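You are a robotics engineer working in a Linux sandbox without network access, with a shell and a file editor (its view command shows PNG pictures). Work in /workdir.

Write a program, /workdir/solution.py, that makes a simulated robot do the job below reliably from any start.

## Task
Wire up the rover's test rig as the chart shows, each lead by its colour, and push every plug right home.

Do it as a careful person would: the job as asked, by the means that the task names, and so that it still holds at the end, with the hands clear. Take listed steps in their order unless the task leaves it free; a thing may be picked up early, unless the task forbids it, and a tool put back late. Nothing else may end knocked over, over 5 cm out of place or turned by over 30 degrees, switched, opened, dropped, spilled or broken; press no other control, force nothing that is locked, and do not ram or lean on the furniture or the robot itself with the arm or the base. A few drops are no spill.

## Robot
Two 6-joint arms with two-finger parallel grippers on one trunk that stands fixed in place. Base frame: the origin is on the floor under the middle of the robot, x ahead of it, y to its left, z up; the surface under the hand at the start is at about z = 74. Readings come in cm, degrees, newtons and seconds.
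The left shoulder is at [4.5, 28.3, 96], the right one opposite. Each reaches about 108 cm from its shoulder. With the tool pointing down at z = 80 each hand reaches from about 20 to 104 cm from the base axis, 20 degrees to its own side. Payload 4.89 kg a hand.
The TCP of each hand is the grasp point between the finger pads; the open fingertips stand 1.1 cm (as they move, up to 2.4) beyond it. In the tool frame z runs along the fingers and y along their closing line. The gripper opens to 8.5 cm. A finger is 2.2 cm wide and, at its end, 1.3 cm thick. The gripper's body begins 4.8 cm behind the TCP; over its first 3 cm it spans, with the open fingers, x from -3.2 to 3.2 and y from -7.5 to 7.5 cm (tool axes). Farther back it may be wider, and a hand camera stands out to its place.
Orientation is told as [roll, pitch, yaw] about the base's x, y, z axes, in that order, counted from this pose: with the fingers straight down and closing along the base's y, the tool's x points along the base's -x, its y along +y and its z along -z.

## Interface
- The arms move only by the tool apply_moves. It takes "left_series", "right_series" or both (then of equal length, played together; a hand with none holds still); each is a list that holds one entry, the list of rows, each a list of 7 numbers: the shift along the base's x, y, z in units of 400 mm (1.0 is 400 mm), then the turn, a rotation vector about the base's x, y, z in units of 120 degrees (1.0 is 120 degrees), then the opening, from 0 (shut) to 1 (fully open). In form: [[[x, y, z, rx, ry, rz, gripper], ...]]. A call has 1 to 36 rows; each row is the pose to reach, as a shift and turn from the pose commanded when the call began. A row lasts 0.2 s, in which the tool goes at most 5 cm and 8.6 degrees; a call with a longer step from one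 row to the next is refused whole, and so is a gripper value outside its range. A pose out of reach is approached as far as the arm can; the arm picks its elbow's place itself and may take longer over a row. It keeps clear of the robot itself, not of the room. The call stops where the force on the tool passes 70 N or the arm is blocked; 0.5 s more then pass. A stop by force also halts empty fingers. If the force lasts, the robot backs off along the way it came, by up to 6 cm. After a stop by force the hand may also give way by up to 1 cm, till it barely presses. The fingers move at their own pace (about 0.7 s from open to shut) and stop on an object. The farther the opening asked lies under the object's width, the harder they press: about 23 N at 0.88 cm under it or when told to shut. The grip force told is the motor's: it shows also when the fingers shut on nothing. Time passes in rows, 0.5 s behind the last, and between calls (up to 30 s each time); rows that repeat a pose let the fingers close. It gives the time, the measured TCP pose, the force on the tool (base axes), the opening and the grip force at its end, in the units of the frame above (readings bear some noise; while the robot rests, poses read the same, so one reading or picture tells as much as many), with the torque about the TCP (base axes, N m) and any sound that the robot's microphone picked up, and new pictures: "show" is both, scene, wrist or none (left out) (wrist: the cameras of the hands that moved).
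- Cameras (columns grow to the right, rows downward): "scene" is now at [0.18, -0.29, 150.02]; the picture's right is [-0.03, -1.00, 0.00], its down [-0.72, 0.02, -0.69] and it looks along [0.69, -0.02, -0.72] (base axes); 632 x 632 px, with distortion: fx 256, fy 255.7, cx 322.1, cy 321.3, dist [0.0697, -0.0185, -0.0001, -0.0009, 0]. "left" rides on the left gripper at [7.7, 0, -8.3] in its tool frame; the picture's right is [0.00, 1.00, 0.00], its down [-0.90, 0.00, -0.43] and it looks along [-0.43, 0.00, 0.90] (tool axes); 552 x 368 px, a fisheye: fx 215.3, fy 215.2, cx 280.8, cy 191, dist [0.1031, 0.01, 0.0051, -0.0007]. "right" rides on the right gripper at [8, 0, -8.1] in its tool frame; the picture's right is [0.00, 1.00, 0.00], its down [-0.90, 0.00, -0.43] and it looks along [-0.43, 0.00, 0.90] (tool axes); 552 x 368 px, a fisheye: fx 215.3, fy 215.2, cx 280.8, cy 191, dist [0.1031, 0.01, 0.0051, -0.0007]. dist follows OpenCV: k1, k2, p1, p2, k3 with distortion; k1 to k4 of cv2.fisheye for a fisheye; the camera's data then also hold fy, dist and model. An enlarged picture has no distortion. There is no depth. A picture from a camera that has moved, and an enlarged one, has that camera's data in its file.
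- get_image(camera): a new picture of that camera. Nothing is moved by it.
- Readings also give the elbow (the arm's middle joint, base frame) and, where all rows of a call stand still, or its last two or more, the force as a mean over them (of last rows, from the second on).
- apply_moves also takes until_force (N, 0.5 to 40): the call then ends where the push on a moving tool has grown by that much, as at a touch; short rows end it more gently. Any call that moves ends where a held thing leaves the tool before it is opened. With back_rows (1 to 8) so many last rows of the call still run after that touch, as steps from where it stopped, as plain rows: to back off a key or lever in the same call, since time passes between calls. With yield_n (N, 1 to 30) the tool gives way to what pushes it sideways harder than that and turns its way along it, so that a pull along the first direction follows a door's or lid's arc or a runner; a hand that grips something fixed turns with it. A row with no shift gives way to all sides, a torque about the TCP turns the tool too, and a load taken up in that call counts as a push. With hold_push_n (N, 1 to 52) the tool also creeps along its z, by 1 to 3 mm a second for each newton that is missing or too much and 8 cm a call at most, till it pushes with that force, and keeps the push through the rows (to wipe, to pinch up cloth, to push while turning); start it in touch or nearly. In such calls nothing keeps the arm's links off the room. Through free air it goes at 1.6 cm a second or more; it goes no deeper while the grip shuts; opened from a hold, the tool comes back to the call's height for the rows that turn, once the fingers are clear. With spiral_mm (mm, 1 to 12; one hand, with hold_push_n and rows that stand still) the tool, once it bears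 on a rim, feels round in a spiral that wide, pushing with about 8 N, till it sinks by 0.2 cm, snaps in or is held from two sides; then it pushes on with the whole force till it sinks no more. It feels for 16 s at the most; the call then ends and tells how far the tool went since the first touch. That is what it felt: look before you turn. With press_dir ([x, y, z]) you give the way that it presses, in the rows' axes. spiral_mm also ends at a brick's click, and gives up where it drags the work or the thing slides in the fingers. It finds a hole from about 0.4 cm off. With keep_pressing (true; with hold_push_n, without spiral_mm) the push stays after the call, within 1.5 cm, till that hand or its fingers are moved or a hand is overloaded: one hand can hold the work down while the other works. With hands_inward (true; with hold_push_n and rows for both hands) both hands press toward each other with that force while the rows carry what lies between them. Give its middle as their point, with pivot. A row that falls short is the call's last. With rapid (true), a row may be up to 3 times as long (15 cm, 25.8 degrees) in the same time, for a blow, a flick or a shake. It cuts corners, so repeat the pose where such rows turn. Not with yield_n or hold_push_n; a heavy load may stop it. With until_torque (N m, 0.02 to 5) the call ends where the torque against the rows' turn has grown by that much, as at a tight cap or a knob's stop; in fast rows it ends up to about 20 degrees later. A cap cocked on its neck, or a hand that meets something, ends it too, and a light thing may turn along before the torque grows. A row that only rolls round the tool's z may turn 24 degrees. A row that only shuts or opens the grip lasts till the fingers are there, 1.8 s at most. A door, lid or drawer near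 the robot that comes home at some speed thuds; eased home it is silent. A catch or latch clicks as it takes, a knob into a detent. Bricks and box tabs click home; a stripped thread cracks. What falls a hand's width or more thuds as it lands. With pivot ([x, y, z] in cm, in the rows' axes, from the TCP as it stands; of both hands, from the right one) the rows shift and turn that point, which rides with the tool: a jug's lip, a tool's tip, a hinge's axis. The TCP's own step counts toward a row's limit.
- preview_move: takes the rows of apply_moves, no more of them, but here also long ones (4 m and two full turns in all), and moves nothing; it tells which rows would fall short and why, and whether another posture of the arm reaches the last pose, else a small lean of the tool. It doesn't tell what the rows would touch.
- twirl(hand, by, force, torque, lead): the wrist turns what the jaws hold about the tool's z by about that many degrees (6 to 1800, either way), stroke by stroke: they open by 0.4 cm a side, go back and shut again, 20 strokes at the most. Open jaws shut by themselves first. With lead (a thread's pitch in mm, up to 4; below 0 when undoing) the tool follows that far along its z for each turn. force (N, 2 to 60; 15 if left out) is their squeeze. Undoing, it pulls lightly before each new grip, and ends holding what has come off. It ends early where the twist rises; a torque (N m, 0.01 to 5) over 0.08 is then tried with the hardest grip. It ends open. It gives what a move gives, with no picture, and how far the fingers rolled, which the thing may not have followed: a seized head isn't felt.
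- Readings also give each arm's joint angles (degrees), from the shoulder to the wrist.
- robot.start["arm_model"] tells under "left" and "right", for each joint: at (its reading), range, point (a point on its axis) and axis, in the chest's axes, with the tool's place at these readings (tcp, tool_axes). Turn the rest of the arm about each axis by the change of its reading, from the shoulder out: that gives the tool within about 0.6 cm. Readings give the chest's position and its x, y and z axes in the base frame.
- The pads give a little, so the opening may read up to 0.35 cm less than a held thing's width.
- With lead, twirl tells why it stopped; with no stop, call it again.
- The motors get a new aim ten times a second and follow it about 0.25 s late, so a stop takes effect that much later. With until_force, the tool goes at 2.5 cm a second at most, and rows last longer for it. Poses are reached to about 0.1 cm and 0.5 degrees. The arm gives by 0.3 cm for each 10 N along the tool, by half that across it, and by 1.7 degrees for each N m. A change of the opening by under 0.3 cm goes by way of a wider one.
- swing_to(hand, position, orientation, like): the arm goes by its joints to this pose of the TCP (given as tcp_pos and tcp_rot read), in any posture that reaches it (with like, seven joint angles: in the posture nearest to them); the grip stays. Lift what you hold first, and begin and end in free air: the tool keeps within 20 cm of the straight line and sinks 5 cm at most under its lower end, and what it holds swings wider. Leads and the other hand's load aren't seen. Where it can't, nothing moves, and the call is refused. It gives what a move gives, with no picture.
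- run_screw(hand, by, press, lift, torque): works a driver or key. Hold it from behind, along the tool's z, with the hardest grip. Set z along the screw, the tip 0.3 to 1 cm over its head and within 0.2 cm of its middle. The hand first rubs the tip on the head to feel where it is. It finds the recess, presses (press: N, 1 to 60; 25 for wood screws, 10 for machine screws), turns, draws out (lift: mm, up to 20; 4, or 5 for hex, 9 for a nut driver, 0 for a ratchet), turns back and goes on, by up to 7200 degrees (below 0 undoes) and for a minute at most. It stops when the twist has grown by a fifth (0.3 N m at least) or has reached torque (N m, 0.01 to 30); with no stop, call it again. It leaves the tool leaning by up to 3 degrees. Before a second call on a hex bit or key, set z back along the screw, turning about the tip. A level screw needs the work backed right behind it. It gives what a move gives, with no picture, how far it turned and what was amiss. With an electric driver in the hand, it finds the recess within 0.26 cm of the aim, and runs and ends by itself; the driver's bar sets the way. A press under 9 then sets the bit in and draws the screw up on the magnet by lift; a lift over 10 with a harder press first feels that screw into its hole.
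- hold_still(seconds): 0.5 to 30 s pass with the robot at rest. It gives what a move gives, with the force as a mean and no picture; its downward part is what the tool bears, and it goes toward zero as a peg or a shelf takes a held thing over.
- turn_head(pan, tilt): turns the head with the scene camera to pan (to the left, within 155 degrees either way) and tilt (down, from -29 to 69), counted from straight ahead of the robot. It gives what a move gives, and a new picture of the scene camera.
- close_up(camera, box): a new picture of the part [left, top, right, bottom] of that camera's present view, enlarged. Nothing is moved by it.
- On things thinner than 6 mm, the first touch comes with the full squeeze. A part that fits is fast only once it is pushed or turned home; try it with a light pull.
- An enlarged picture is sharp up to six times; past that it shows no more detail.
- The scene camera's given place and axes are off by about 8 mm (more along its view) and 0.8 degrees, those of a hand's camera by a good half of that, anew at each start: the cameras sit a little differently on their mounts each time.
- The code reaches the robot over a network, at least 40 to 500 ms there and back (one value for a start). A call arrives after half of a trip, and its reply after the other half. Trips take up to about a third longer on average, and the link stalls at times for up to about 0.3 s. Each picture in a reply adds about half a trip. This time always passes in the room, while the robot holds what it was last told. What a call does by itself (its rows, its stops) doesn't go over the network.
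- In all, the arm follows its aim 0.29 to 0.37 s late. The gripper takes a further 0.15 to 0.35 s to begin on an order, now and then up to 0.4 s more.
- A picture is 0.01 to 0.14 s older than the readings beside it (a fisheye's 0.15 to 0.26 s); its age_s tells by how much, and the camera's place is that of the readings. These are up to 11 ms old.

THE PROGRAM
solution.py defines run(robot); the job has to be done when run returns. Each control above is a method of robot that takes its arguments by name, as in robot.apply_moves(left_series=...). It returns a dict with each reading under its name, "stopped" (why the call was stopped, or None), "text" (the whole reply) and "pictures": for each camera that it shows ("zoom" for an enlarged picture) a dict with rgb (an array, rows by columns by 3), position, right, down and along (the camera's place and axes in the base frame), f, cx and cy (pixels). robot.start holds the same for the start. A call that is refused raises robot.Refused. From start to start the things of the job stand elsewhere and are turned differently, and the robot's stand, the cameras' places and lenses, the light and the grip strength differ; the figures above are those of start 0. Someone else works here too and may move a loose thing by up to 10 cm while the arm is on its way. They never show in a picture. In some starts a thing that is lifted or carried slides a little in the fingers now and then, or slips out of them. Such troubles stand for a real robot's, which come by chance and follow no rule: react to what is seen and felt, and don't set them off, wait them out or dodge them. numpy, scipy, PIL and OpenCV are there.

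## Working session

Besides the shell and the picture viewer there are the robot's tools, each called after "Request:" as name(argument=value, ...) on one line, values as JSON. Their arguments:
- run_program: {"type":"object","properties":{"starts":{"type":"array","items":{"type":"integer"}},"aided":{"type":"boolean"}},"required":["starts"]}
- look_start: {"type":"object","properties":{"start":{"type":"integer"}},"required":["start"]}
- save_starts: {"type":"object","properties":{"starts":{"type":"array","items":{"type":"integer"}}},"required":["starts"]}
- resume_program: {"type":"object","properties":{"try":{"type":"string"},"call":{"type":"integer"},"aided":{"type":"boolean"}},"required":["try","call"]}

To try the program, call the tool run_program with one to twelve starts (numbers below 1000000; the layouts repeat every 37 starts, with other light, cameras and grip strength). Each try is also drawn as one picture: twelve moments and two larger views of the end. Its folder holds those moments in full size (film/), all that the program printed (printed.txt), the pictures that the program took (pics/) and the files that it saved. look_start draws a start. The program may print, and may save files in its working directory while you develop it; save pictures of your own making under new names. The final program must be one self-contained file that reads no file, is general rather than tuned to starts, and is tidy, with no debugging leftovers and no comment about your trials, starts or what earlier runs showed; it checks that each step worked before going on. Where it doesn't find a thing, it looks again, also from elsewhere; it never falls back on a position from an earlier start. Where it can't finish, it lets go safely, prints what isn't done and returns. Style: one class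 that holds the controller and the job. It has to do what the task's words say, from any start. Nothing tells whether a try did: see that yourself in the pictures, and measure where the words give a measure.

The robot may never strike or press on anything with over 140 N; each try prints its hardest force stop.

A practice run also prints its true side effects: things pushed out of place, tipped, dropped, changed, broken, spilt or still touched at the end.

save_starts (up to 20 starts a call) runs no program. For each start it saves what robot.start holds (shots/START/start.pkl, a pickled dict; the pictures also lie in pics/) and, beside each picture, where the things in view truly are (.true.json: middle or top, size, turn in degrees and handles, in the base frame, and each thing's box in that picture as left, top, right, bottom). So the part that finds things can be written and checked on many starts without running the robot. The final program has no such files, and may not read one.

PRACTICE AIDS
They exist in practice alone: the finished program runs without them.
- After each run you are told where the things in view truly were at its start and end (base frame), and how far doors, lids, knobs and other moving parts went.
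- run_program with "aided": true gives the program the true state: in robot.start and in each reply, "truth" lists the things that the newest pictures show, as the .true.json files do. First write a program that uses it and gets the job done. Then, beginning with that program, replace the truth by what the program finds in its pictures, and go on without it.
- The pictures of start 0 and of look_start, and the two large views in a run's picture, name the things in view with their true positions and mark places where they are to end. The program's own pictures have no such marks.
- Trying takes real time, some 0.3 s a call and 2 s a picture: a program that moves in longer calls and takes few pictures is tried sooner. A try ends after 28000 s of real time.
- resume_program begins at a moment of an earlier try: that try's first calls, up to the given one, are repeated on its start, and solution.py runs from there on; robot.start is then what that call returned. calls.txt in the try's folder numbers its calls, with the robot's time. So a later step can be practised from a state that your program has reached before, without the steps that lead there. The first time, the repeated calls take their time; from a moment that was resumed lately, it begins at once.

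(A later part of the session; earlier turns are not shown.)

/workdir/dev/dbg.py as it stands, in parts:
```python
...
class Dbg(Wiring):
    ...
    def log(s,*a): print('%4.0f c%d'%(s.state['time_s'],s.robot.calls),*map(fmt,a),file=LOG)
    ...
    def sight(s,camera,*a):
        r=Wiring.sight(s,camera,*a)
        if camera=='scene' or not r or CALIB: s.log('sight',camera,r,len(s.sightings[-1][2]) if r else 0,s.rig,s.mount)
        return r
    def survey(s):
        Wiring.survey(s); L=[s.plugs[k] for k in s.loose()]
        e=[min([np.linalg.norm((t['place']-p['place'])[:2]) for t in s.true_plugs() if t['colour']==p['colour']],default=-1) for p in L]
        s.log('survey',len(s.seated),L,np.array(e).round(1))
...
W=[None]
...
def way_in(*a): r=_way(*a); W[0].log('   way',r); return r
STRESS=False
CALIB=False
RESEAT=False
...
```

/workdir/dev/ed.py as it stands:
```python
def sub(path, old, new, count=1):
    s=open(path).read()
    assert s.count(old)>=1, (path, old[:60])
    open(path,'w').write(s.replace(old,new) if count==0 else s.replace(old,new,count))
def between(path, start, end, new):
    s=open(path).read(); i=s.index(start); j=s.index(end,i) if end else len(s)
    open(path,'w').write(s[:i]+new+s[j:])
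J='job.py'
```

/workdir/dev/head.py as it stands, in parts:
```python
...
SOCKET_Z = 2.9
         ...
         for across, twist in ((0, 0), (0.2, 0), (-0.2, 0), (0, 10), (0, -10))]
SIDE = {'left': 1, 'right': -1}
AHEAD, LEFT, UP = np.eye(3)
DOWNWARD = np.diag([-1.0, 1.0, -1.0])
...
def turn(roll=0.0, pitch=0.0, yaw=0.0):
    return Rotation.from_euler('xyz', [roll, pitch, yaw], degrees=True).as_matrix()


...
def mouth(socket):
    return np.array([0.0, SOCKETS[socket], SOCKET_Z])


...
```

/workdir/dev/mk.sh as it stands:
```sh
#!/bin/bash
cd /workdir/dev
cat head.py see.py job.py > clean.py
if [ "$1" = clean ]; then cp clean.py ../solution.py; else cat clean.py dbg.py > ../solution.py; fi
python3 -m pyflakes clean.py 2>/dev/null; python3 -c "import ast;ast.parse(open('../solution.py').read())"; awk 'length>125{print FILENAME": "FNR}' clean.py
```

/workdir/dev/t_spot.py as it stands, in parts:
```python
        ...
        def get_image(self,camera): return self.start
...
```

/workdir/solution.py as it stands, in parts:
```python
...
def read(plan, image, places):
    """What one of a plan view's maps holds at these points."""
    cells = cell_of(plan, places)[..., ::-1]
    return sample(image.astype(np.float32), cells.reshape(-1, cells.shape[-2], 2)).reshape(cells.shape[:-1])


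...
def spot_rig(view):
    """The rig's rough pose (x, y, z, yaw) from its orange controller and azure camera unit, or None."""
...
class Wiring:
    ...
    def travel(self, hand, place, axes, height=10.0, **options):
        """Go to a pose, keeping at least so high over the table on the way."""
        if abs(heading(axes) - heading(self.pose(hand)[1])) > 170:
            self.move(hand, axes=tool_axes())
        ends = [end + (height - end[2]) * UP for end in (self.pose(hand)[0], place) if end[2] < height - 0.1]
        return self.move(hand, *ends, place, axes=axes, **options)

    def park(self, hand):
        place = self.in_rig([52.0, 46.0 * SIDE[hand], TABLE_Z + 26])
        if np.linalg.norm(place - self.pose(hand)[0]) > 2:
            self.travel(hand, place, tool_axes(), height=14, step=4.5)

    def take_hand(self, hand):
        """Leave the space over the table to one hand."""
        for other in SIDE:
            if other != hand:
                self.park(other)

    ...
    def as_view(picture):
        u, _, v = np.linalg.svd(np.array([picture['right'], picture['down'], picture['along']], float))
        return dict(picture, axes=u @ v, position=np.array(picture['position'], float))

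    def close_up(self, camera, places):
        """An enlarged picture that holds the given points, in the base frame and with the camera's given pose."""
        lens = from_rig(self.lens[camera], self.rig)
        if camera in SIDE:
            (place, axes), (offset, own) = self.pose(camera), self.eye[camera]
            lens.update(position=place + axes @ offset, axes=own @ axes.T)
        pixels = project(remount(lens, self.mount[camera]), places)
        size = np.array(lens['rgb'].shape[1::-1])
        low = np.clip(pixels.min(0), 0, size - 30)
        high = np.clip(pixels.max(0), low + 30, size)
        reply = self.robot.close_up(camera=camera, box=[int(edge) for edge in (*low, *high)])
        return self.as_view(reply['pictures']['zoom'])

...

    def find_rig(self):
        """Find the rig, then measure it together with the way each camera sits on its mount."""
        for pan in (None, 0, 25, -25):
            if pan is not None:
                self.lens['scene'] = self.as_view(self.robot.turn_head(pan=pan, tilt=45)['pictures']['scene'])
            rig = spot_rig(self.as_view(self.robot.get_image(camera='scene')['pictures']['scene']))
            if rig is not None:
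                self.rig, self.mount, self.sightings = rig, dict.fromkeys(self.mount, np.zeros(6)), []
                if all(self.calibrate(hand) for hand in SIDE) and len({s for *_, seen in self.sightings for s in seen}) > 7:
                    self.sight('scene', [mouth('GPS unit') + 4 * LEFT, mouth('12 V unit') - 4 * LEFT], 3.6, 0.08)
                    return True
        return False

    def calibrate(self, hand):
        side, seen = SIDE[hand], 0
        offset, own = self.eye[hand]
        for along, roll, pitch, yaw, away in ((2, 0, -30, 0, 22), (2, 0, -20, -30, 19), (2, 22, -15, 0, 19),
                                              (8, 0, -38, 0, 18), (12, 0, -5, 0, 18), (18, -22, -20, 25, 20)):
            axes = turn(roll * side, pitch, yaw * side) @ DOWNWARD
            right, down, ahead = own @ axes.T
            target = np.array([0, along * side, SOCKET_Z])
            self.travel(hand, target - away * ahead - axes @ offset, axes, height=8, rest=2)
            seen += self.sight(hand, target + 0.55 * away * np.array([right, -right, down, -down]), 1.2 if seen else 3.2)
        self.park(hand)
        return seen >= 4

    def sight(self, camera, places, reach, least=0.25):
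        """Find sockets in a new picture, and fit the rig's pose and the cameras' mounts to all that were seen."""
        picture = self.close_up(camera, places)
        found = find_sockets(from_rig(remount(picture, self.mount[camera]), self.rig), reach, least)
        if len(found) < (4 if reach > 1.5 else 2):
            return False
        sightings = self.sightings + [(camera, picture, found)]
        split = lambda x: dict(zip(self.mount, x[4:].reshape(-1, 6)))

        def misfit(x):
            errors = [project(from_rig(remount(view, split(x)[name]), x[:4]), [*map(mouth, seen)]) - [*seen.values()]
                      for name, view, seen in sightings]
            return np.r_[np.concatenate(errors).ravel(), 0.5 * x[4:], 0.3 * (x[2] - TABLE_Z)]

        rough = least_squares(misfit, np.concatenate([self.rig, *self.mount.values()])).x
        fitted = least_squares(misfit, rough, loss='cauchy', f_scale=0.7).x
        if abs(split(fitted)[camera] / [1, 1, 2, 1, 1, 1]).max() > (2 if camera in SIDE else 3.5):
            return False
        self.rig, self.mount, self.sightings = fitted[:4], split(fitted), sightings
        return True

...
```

View /workdir/dev/o.png

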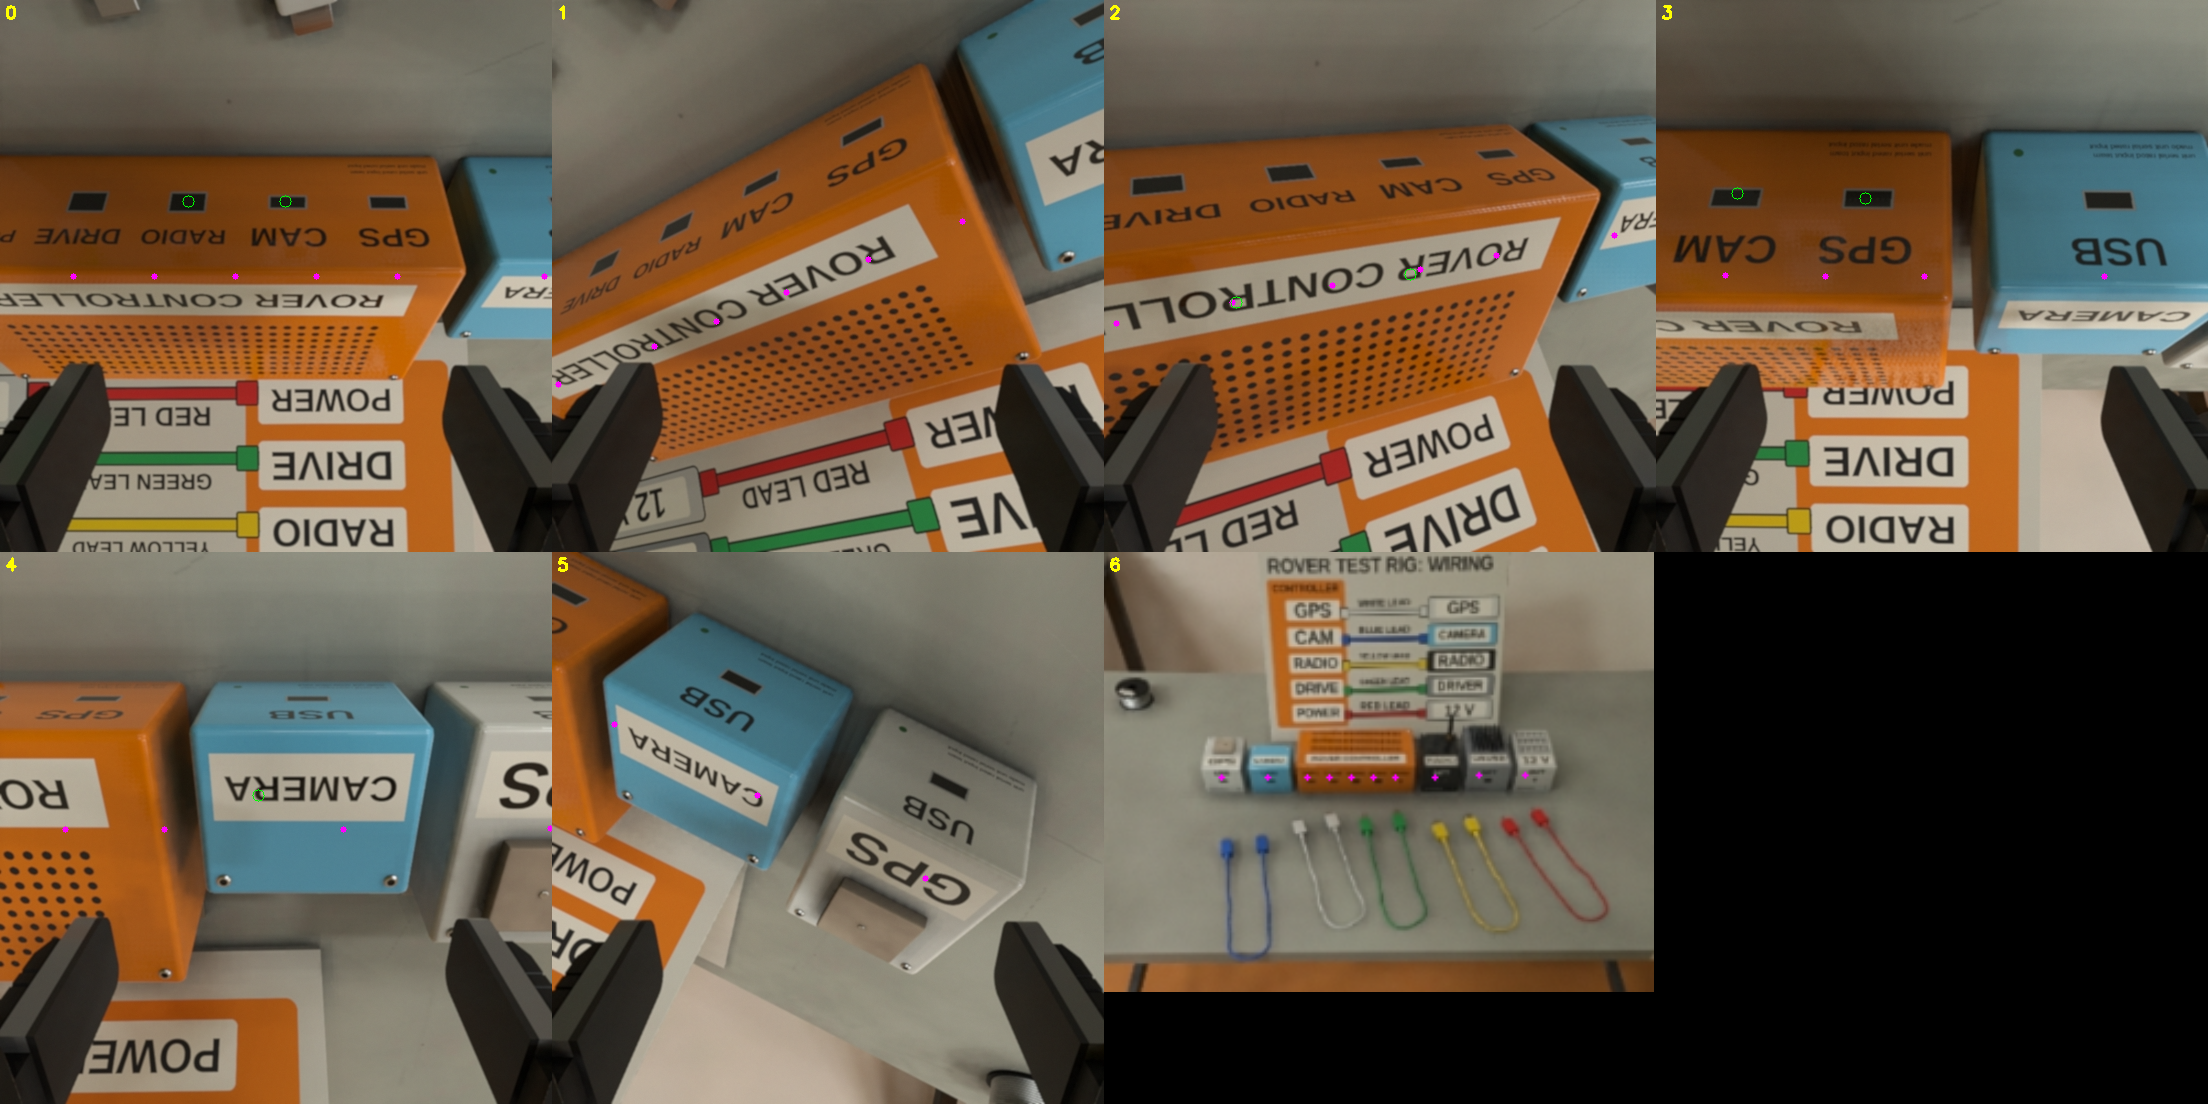

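```bash
cd /workdir/dev; cat > e43.py <<'EOF'
exec(open('ed.py').read())
between(J,'    def find_rig(self):','    def sight(self','''    def find_rig(self):
        """Look for the rig with the head, turning it if need be, till the rig has been found and measured."""
        for pan in (None, 0, 25, -25):
            if pan is not None:
                self.lens['scene'] = self.as_view(self.robot.turn_head(pan=pan, tilt=45)['pictures']['scene'])
            rough = spot_rig(self.whole_view('scene'))
            if rough is not None and self.measure_rig(rough):
                return True
        return False

    def measure_rig(self, rough):
        """Measure the rig's pose, from ever closer, together with the way each camera sits on its mount."""
        self.rig, self.mount, self.sightings = rough, dict.fromkeys(self.mount, np.zeros(6)), []
        self.aim('left', 2, 0, -20, 0, 38)
        nearer = spot_rig(self.whole_view('left'))
        if nearer is not None and np.linalg.norm(nearer[:2] - rough[:2]) < 12:
            self.rig = nearer
        if not all(map(self.calibrate, SIDE)) or len({socket for *_, seen in self.sightings for socket in seen}) < 8:
            return False
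        head = self.lens['scene']
        true, seen = (head['axes'] @ (rig[:3] - head['position']) for rig in (self.rig, rough))
        self.mount['scene'] = np.r_[0, 0, 0, np.degrees(np.cross(true, seen) / (true @ seen))]
        self.sight('scene', [mouth('GPS unit') + 4 * LEFT, mouth('12 V unit') - 4 * LEFT], 3.6, 0.08)
        return True

    def aim(self, hand, along, roll, pitch, yaw, away):
        """Point a hand's camera at the rig's face, so far along it to the hand's side. Gives points that frame the view."""
        side, (offset, own) = SIDE[hand], self.eye[hand]
        axes = turn(roll * side, pitch, yaw * side) @ DOWNWARD
        right, down, ahead = own @ axes.T
        target = np.array([0, along * side, SOCKET_Z])
        self.travel(hand, target - away * ahead - axes @ offset, axes, height=8, rest=2)
        return target + 0.55 * away * np.array([right, -right, down, -down])

    def calibrate(self, hand):
        seen = 0
        for viewpoint in VIEWPOINTS:
            seen += self.sight(hand, self.aim(hand, *viewpoint), 1.2 if seen else 3.2)
        self.park(hand)
        return seen >= 4

''')
sub(J,'''    def close_up(self, camera, places):''','''    def whole_view(self, camera):
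        return self.as_view(self.robot.get_image(camera=camera)['pictures'][camera])

    def close_up(self, camera, places):''')
sub(J,"(2 if camera in SIDE else 3.5)","(2 if camera in SIDE else 4)")
sub('head.py',"SIDE = {","""VIEWPOINTS = ((2, 0, -30, 0, 22), (2, 0, -20, -30, 19), (2, 22, -15, 0, 19),  # along the rig, roll, pitch, yaw, distance
              (8, 0, -38, 0, 18), (12, 0, -5, 0, 18), (18, -22, -20, 25, 20))
SIDE = {""")
sub('dbg.py',"STRESS=False\nCALIB=False","_sp=spot_rig\ndef spot_rig(v): r=_sp(v); W[0].log('spot',r); return r\nSTRESS=False\nCALIB=True")
EOF
python3 e43.py; ./mk.sh; cat >> ../solution.py <<'EOF'
def run(robot):
    W[0]=w=Dbg(robot); w.take_hand(None); ok=w.find_rig(); w.survey() if ok else 0
    print(ok,w.rig,w.mount['scene'],len(w.sightings))
EOF
```

```text
(no output)
```

Request:
run_program(starts=[222,113,262,300,340,380], aided=true)

```text
start 222: the program ran to its end; ended at 62 s after 33 calls; force stops 0; side effects: none; picture: runs/030_start222/film.png
truly, at the start (base frame, cm): white lead middle [64.0, 4.8, 74.3]; white plug middle [75.2, 10.8, 74.6], turned -75.0 degrees; white plug middle [76.7, 5.4, 74.6], turned -75.0 degrees; blue lead middle [58.8, 17.6, 74.3]; blue plug middle [70.7, 22.2, 74.6], turned -82.0 degrees; blue plug middle [71.5, 16.6, 74.6], turned -82.0 degrees; yellow lead middle [62.9, -18.2, 74.3]; yellow plug middle [74.4, -12.3, 74.6], turned -76.0 degrees; yellow plug middle [75.8, -17.8, 74.6], turned -76.0 degrees; green lead middle [63.9, -5.0, 74.3]; green plug middle [75.9, -0.1, 74.6], turned -81.0 degrees; green plug middle [76.9, -5.7, 74.6], turned -81.0 degrees; red lead middle [64.9, -31.2, 74.3]; red plug middle [75.4, -24.0, 74.6], turned -68.0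 degrees; red plug middle [77.5, -29.2, 74.6], turned -68.0 degrees
truly, at the end (base frame, cm): white lead middle [64.0, 4.8, 74.3]; white plug middle [75.2, 10.8, 74.6], turned -75.0 degrees; white plug middle [76.7, 5.4, 74.6], turned -75.0 degrees; blue lead middle [58.8, 17.6, 74.3]; blue plug middle [70.7, 22.2, 74.6], turned -82.0 degrees; blue plug middle [71.5, 16.6, 74.6], turned -82.0 degrees; yellow lead middle [62.9, -18.2, 74.3]; yellow plug middle [74.4, -12.3, 74.6], turned -76.0 degrees; yellow plug middle [75.8, -17.8, 74.6], turned -76.0 degrees; green lead middle [63.9, -5.0, 74.3]; green plug middle [75.9, -0.1, 74.6], turned -81.0 degrees; green plug middle [76.9, -5.7, 74.6], turned -81.0 degrees; red lead middle [64.9, -31.2, 74.3]; red plug middle [75.4, -24.0, 74.6], turned -68.0 degrees; red plug middle [77.5, -29.2, 74.6], turned -68.0 degrees
True [84.47  1.47 73.99  0.09] [ 0.33  0.58 -1.09  1.14 -0.21  0.05] 13

start 113: the program ran to its end; ended at 61 s after 33 calls; force stops 0; side effects: none; picture: runs/030_start113/film.png
truly, at the start (base frame, cm): white lead middle [60.7, 11.8, 74.3]; white plug middle [73.4, 11.4, 74.6], turned -105.0 degrees; white plug middle [72.0, 5.9, 74.6], turned -105.0 degrees; blue lead middle [56.9, 19.9, 74.3]; blue plug middle [69.1, 23.6, 74.6], turned -86.0 degrees; blue plug middle [69.5, 18.0, 74.6], turned -86.0 degrees; yellow lead middle [59.5, -15.7, 74.3]; yellow plug middle [71.4, -13.6, 74.6], turned -80.0 degrees; yellow plug middle [72.4, -19.1, 74.6], turned -80.0 degrees; green lead middle [57.5, 0.1, 74.3]; green plug middle [70.1, -3.0, 74.6], turned -116.0 degrees; green plug middle [67.6, -8.0, 74.6], turned -116.0 degrees; red lead middle [55.1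, -27.9, 74.3]; red plug middle [65.3, -20.1, 74.7], turned -66.0 degrees; red plug middle [67.7, -25.2, 74.6], turned -65.0 degrees
truly, at the end (base frame, cm): white lead middle [60.7, 11.8, 74.3]; white plug middle [73.4, 11.4, 74.6], turned -105.0 degrees; white plug middle [72.0, 5.9, 74.6], turned -105.0 degrees; blue lead middle [56.9, 19.9, 74.3]; blue plug middle [69.1, 23.6, 74.6], turned -86.0 degrees; blue plug middle [69.5, 18.0, 74.6], turned -86.0 degrees; yellow lead middle [59.5, -15.7, 74.3]; yellow plug middle [71.4, -13.6, 74.6], turned -80.0 degrees; yellow plug middle [72.4, -19.1, 74.6], turned -80.0 degrees; green lead middle [57.5, 0.1, 74.3]; green plug middle [70.1, -3.0, 74.6], turned -116.0 degrees; green plug middle [67.6, -8.0, 74.6], turned -116.0 degrees; red lead middle [55.1, -27.9, 74.3]; red plug middle [65.3, -20.1, 74.7], turned -66.0 degrees; red plug middle [67.7, -25.2, 74.6], turned -65.0 degrees
True [79.5   1.51 73.96  0.01] [ 0.17 -0.36  0.09 -0.7  -0.05 -0.94] 13

start 262: the program ran to its end; ended at 65 s after 33 calls; force stops 0; side effects: none; picture: runs/030_start262/film.png
truly, at the start (base frame, cm): white lead middle [59.9, 9.5, 74.4]; white plug middle [72.3, 7.1, 74.6], turned -111.0 degrees; white plug middle [70.3, 1.9, 74.6], turned -113.0 degrees; blue lead middle [59.4, 17.3, 74.4]; blue plug middle [72.0, 19.6, 74.6], turned -91.0 degrees; blue plug middle [71.6, 14.3, 74.6], turned -95.0 degrees; yellow lead middle [55.3, -21.8, 74.3]; yellow plug middle [66.5, -15.0, 74.6], turned -75.0 degrees; yellow plug middle [68.0, -20.7, 74.7], turned -70.0 degrees; green lead middle [57.3, -3.2, 74.3]; green plug middle [70.2, -2.9, 74.6], turned -101.0 degrees; green plug middle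 [69.1, -8.4, 74.6], turned -101.0 degrees; red lead middle [60.5, -26.6, 74.4]; red plug middle [72.2, -31.9, 74.6], turned -121.0 degrees; red plug middle [68.7, -36.2, 74.6], turned -126.0 degrees
truly, at the end (base frame, cm): white lead middle [59.9, 9.5, 74.4]; white plug middle [72.3, 7.1, 74.6], turned -111.0 degrees; white plug middle [70.3, 1.9, 74.6], turned -113.0 degrees; blue lead middle [59.4, 17.3, 74.4]; blue plug middle [72.0, 19.6, 74.6], turned -91.0 degrees; blue plug middle [71.6, 14.3, 74.6], turned -95.0 degrees; yellow lead middle [55.3, -21.8, 74.3]; yellow plug middle [66.5, -15.0, 74.6], turned -75.0 degrees; yellow plug middle [68.0, -20.7, 74.7], turned -70.0 degrees; green lead middle [57.3, -3.2, 74.3]; green plug middle [70.2, -2.9, 74.6], turned -101.0 degrees; green plug middle [69.1, -8.4, 74.6], turned -101.0 degrees; red lead middle [60.5, -26.6, 74.4]; red plug middle [72.2, -31.9, 74.6], turned -121.0 degrees; red plug middle [68.7, -36.2, 74.6], turned -126.0 degrees
True [79.49 -3.46 73.92  0.15] [ 0.46 -0.19  0.3  -0.23  0.1  -0.39] 13

start 300: the program ran to its end; ended at 64 s after 33 calls; force stops 0; side effects: none; picture: runs/030_start300/film.png
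truly, at the start (base frame, cm): white lead middle [58.2, 8.3, 74.4]; white plug middle [68.2, 15.9, 74.6], turned -69.0 degrees; white plug middle [70.8, 11.0, 74.6], turned -67.0 degrees; blue lead middle [62.2, 27.9, 74.3]; blue plug middle [74.4, 31.9, 74.6], turned -84.0 degrees; blue plug middle [74.9, 26.3, 74.6], turned -84.0 degrees; yellow lead middle [58.0, -14.8, 74.3]; yellow plug middle [69.3, -8.6, 74.6], turned -74.0 degrees; yellow plug middle [70.9, -14.0, 74.6], turned -74.0 degrees; green lead middle [56.7, 3.3, 74.4]; green plug middle [69.6, 3.0, 74.6], turned -102.0 degrees; green plug middle [68.3, -2.5, 74.6], turned -105.0 degrees; red lead middle [62.3, -28.7, 74.3]; red plug middle [73.2, -22.1, 74.6], turned -72.0 degrees; red plug middle [75.0, -27.4, 74.6], turned -72.0 degrees
truly, at the end (base frame, cm): white lead middle [58.2, 8.3, 74.4]; white plug middle [68.2, 15.9, 74.6], turned -69.0 degrees; white plug middle [70.8, 11.0, 74.6], turned -67.0 degrees; blue lead middle [62.2, 27.9, 74.3]; blue plug middle [74.4, 31.9, 74.6], turned -84.0 degrees; blue plug middle [74.9, 26.3, 74.6], turned -84.0 degrees; yellow lead middle [58.0, -14.8, 74.3]; yellow plug middle [69.3, -8.6, 74.6], turned -74.0 degrees; yellow plug middle [70.9, -14.0, 74.6], turned -74.0 degrees; green lead middle [56.7, 3.3, 74.4]; green plug middle [69.6, 3.0, 74.6], turned -102.0 degrees; green plug middle [68.3, -2.5, 74.6], turned -105.0 degrees; red lead middle [62.3, -28.7, 74.3]; red plug middle [73.2, -22.1, 74.6], turned -72.0 degrees; red plug middle [75.0, -27.4, 74.6], turned -72.0 degrees
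True [79.44  6.48 73.97  0.01] [-0.18  0.1  -1.06  0.09 -0.38 -0.33] 13

start 340: the program ran to its end; ended at 66 s after 33 calls; force stops 0; side effects: none; picture: runs/030_start340/film.png
truly, at the start (base frame, cm): white lead middle [71.2, 21.1, 74.3]; white plug middle [83.9, 20.9, 74.6], turned -103.0 degrees; white plug middle [82.6, 15.5, 74.6], turned -103.0 degrees; blue lead middle [63.0, 25.7, 74.4]; blue plug middle [75.8, 25.7, 74.6], turned -103.0 degrees; blue plug middle [74.5, 20.2, 74.6], turned -104.0 degrees; yellow lead middle [63.0, -8.5, 74.3]; yellow plug middle [75.6, -2.3, 74.6], turned -67.0 degrees; yellow plug middle [73.4, -5.7, 74.6], turned -52.0 degrees; green lead middle [72.6, 3.3, 74.3]; green plug middle [84.4, 2.9, 74.6], turned -89.0 degrees; green plug middle [84.5, -2.7, 74.6], turned -89.0 degrees; red lead middle [72.1, -15.8, 74.3]; red plug middle [84.8, -14.1, 74.6], turned -95.0 degrees; red plug middle [84.1, -19.5, 74.6], turned -100.0 degrees
truly, at the end (base frame, cm): white lead middle [71.2, 21.1, 74.3]; white plug middle [83.9, 20.9, 74.6], turned -103.0 degrees; white plug middle [82.6, 15.5, 74.6], turned -103.0 degrees; blue lead middle [63.0, 25.7, 74.4]; blue plug middle [75.8, 25.7, 74.6], turned -103.0 degrees; blue plug middle [74.5, 20.2, 74.6], turned -104.0 degrees; yellow lead middle [63.0, -8.5, 74.3]; yellow plug middle [75.6, -2.3, 74.6], turned -67.0 degrees; yellow plug middle [73.4, -5.7, 74.6], turned -52.0 degrees; green lead middle [72.6, 3.3, 74.3]; green plug middle [84.4, 2.9, 74.6], turned -89.0 degrees; green plug middle [84.5, -2.7, 74.6], turned -89.0 degrees; red lead middle [72.1, -15.8, 74.3]; red plug middle [84.8, -14.1, 74.6], turned -95.0 degrees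; red plug middle [84.1, -19.5, 74.6], turned -100.0 degrees
True [89.44 11.55 73.97  0.13] [-0.01  0.07  0.99  0.25  0.05  0.66] 13

start 380: the program ran to its end; ended at 58 s after 33 calls; force stops 0; side effects: none; picture: runs/030_start380/film.png
truly, at the start (base frame, cm): white lead middle [68.9, -4.4, 74.3]; white plug middle [79.8, 2.1, 74.6], turned -72.0 degrees; white plug middle [81.6, -3.2, 74.6], turned -72.0 degrees; blue lead middle [68.9, 17.5, 74.3]; blue plug middle [81.5, 19.3, 74.6], turned -95.0 degrees; blue plug middle [81.0, 13.7, 74.6], turned -95.0 degrees; yellow lead middle [60.9, -12.2, 74.3]; yellow plug middle [73.8, -13.2, 74.6], turned -107.0 degrees; yellow plug middle [72.1, -18.5, 74.7], turned -107.0 degrees; green lead middle [72.7, -18.5, 74.3]; green plug middle [85.2, -15.1, 74.6], turned -87.0 degrees; green plug middle [85.4, -20.7, 74.6], turned -87.0 degrees; red lead middle [59.8, -30.7, 74.2]; red plug middle [71.4, -25.2, 74.6], turned -77.0 degrees; red plug middle [72.6, -30.7, 74.6], turned -77.0 degrees
truly, at the end (base frame, cm): white lead middle [68.9, -4.4, 74.3]; white plug middle [79.8, 2.1, 74.6], turned -72.0 degrees; white plug middle [81.6, -3.2, 74.6], turned -72.0 degrees; blue lead middle [68.9, 17.5, 74.3]; blue plug middle [81.5, 19.3, 74.6], turned -95.0 degrees; blue plug middle [81.0, 13.7, 74.6], turned -95.0 degrees; yellow lead middle [60.9, -12.2, 74.3]; yellow plug middle [73.8, -13.2, 74.6], turned -107.0 degrees; yellow plug middle [72.1, -18.5, 74.7], turned -107.0 degrees; green lead middle [72.7, -18.5, 74.3]; green plug middle [85.2, -15.1, 74.6], turned -87.0 degrees; green plug middle [85.4, -20.7, 74.6], turned -87.0 degrees; red lead middle [59.8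, -30.7, 74.2]; red plug middle [71.4, -25.2, 74.6], turned -77.0 degrees; red plug middle [72.6, -30.7, 74.6], turned -77.0 degrees
True [89.47 -8.46 73.93  0.15] [-0.36  0.1  -0.9  -0.05  0.76  0.13] 13
```

```bash
cd /workdir; ls; ls dev | head -100; ls runs | tail -12; grep -h spot runs/030_*/log.txt | head -30
```

```text
dev
pics
runs
shots
solution.py
start0
E0.pkl
acts.py
ba.py
ba2.py
ba3.py
brief.sh
cache10.pkl
cache12.pkl
clean.py
dbg.py
dbg1.py
dbg2.py
dbg_v10.py
dbg_v8.py
dbg_v9.py
drift.pkl
drift.py
drift2.py
dry.py
e40.py
e41.py
e42.py
e43.py
ed.py
head.py
head_v1.py
head_v10.py
head_v3.py
head_v4.py
head_v5.py
head_v6.py
head_v7.py
head_v8.py
head_v9.py
hov.py
job.py
job_v1.py
job_v10.py
job_v2.py
job_v3.py
job_v4.py
job_v5.py
job_v6.py
job_v7.py
job_v8.py
job_v9.py
lib.py
m0.png
m1.png
m2.png
m3.png
meas.py
mk.sh
mont.py
moves.pkl
moves.py
o.png
o1.png
o2.png
o3.png
o4.png
see.py
see_v1.py
see_v10.py
see_v2.py
see_v3.py
see_v4.py
see_v5.py
see_v6.py
see_v7.py
see_v8.py
see_v9.py
solution_v8dbg.py
starts.py
story.py
survey.py
t1.py
t10.py
t11.py
t12.py
t13.py
t14.py
t15.py
t16.py
t17.py
t18.py
t19.py
t2.py
t20.py
t21.py
t22.py
t23.py
t3.py
t30.py
t31.py
t32.py
t33.py
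t34.py
t35.py
t4.py
029_start230
029_start232
029_start234
029_start237
029_start240
029_start241
030_start113
030_start222
030_start262
030_start300
030_start340
030_start380
   4 c3 spot [77.5  2.5 74.   0. ]
   8 c5 spot [80.23  2.3  74.   -3.  ]
   4 c3 spot [89.5  3.  74.   0. ]
   9 c5 spot [84.3   3.21 74.   -6.  ]
   4 c3 spot [79.5 -2.5 74.   0. ]
   9 c5 spot [80.  -3.5 74.   0. ]
   4 c3 spot [80.5  8.  74.   0. ]
   9 c5 spot [80.5  6.5 74.   0. ]
   4 c3 spot [91.29 12.74 74.   -3.  ]
   9 c5 spot [89.77 12.32 74.   -3.  ]
   3 c3 spot [90.11 -9.73 74.   -3.  ]
   8 c5 spot [90.74 -7.26 74.   -3.  ]
```

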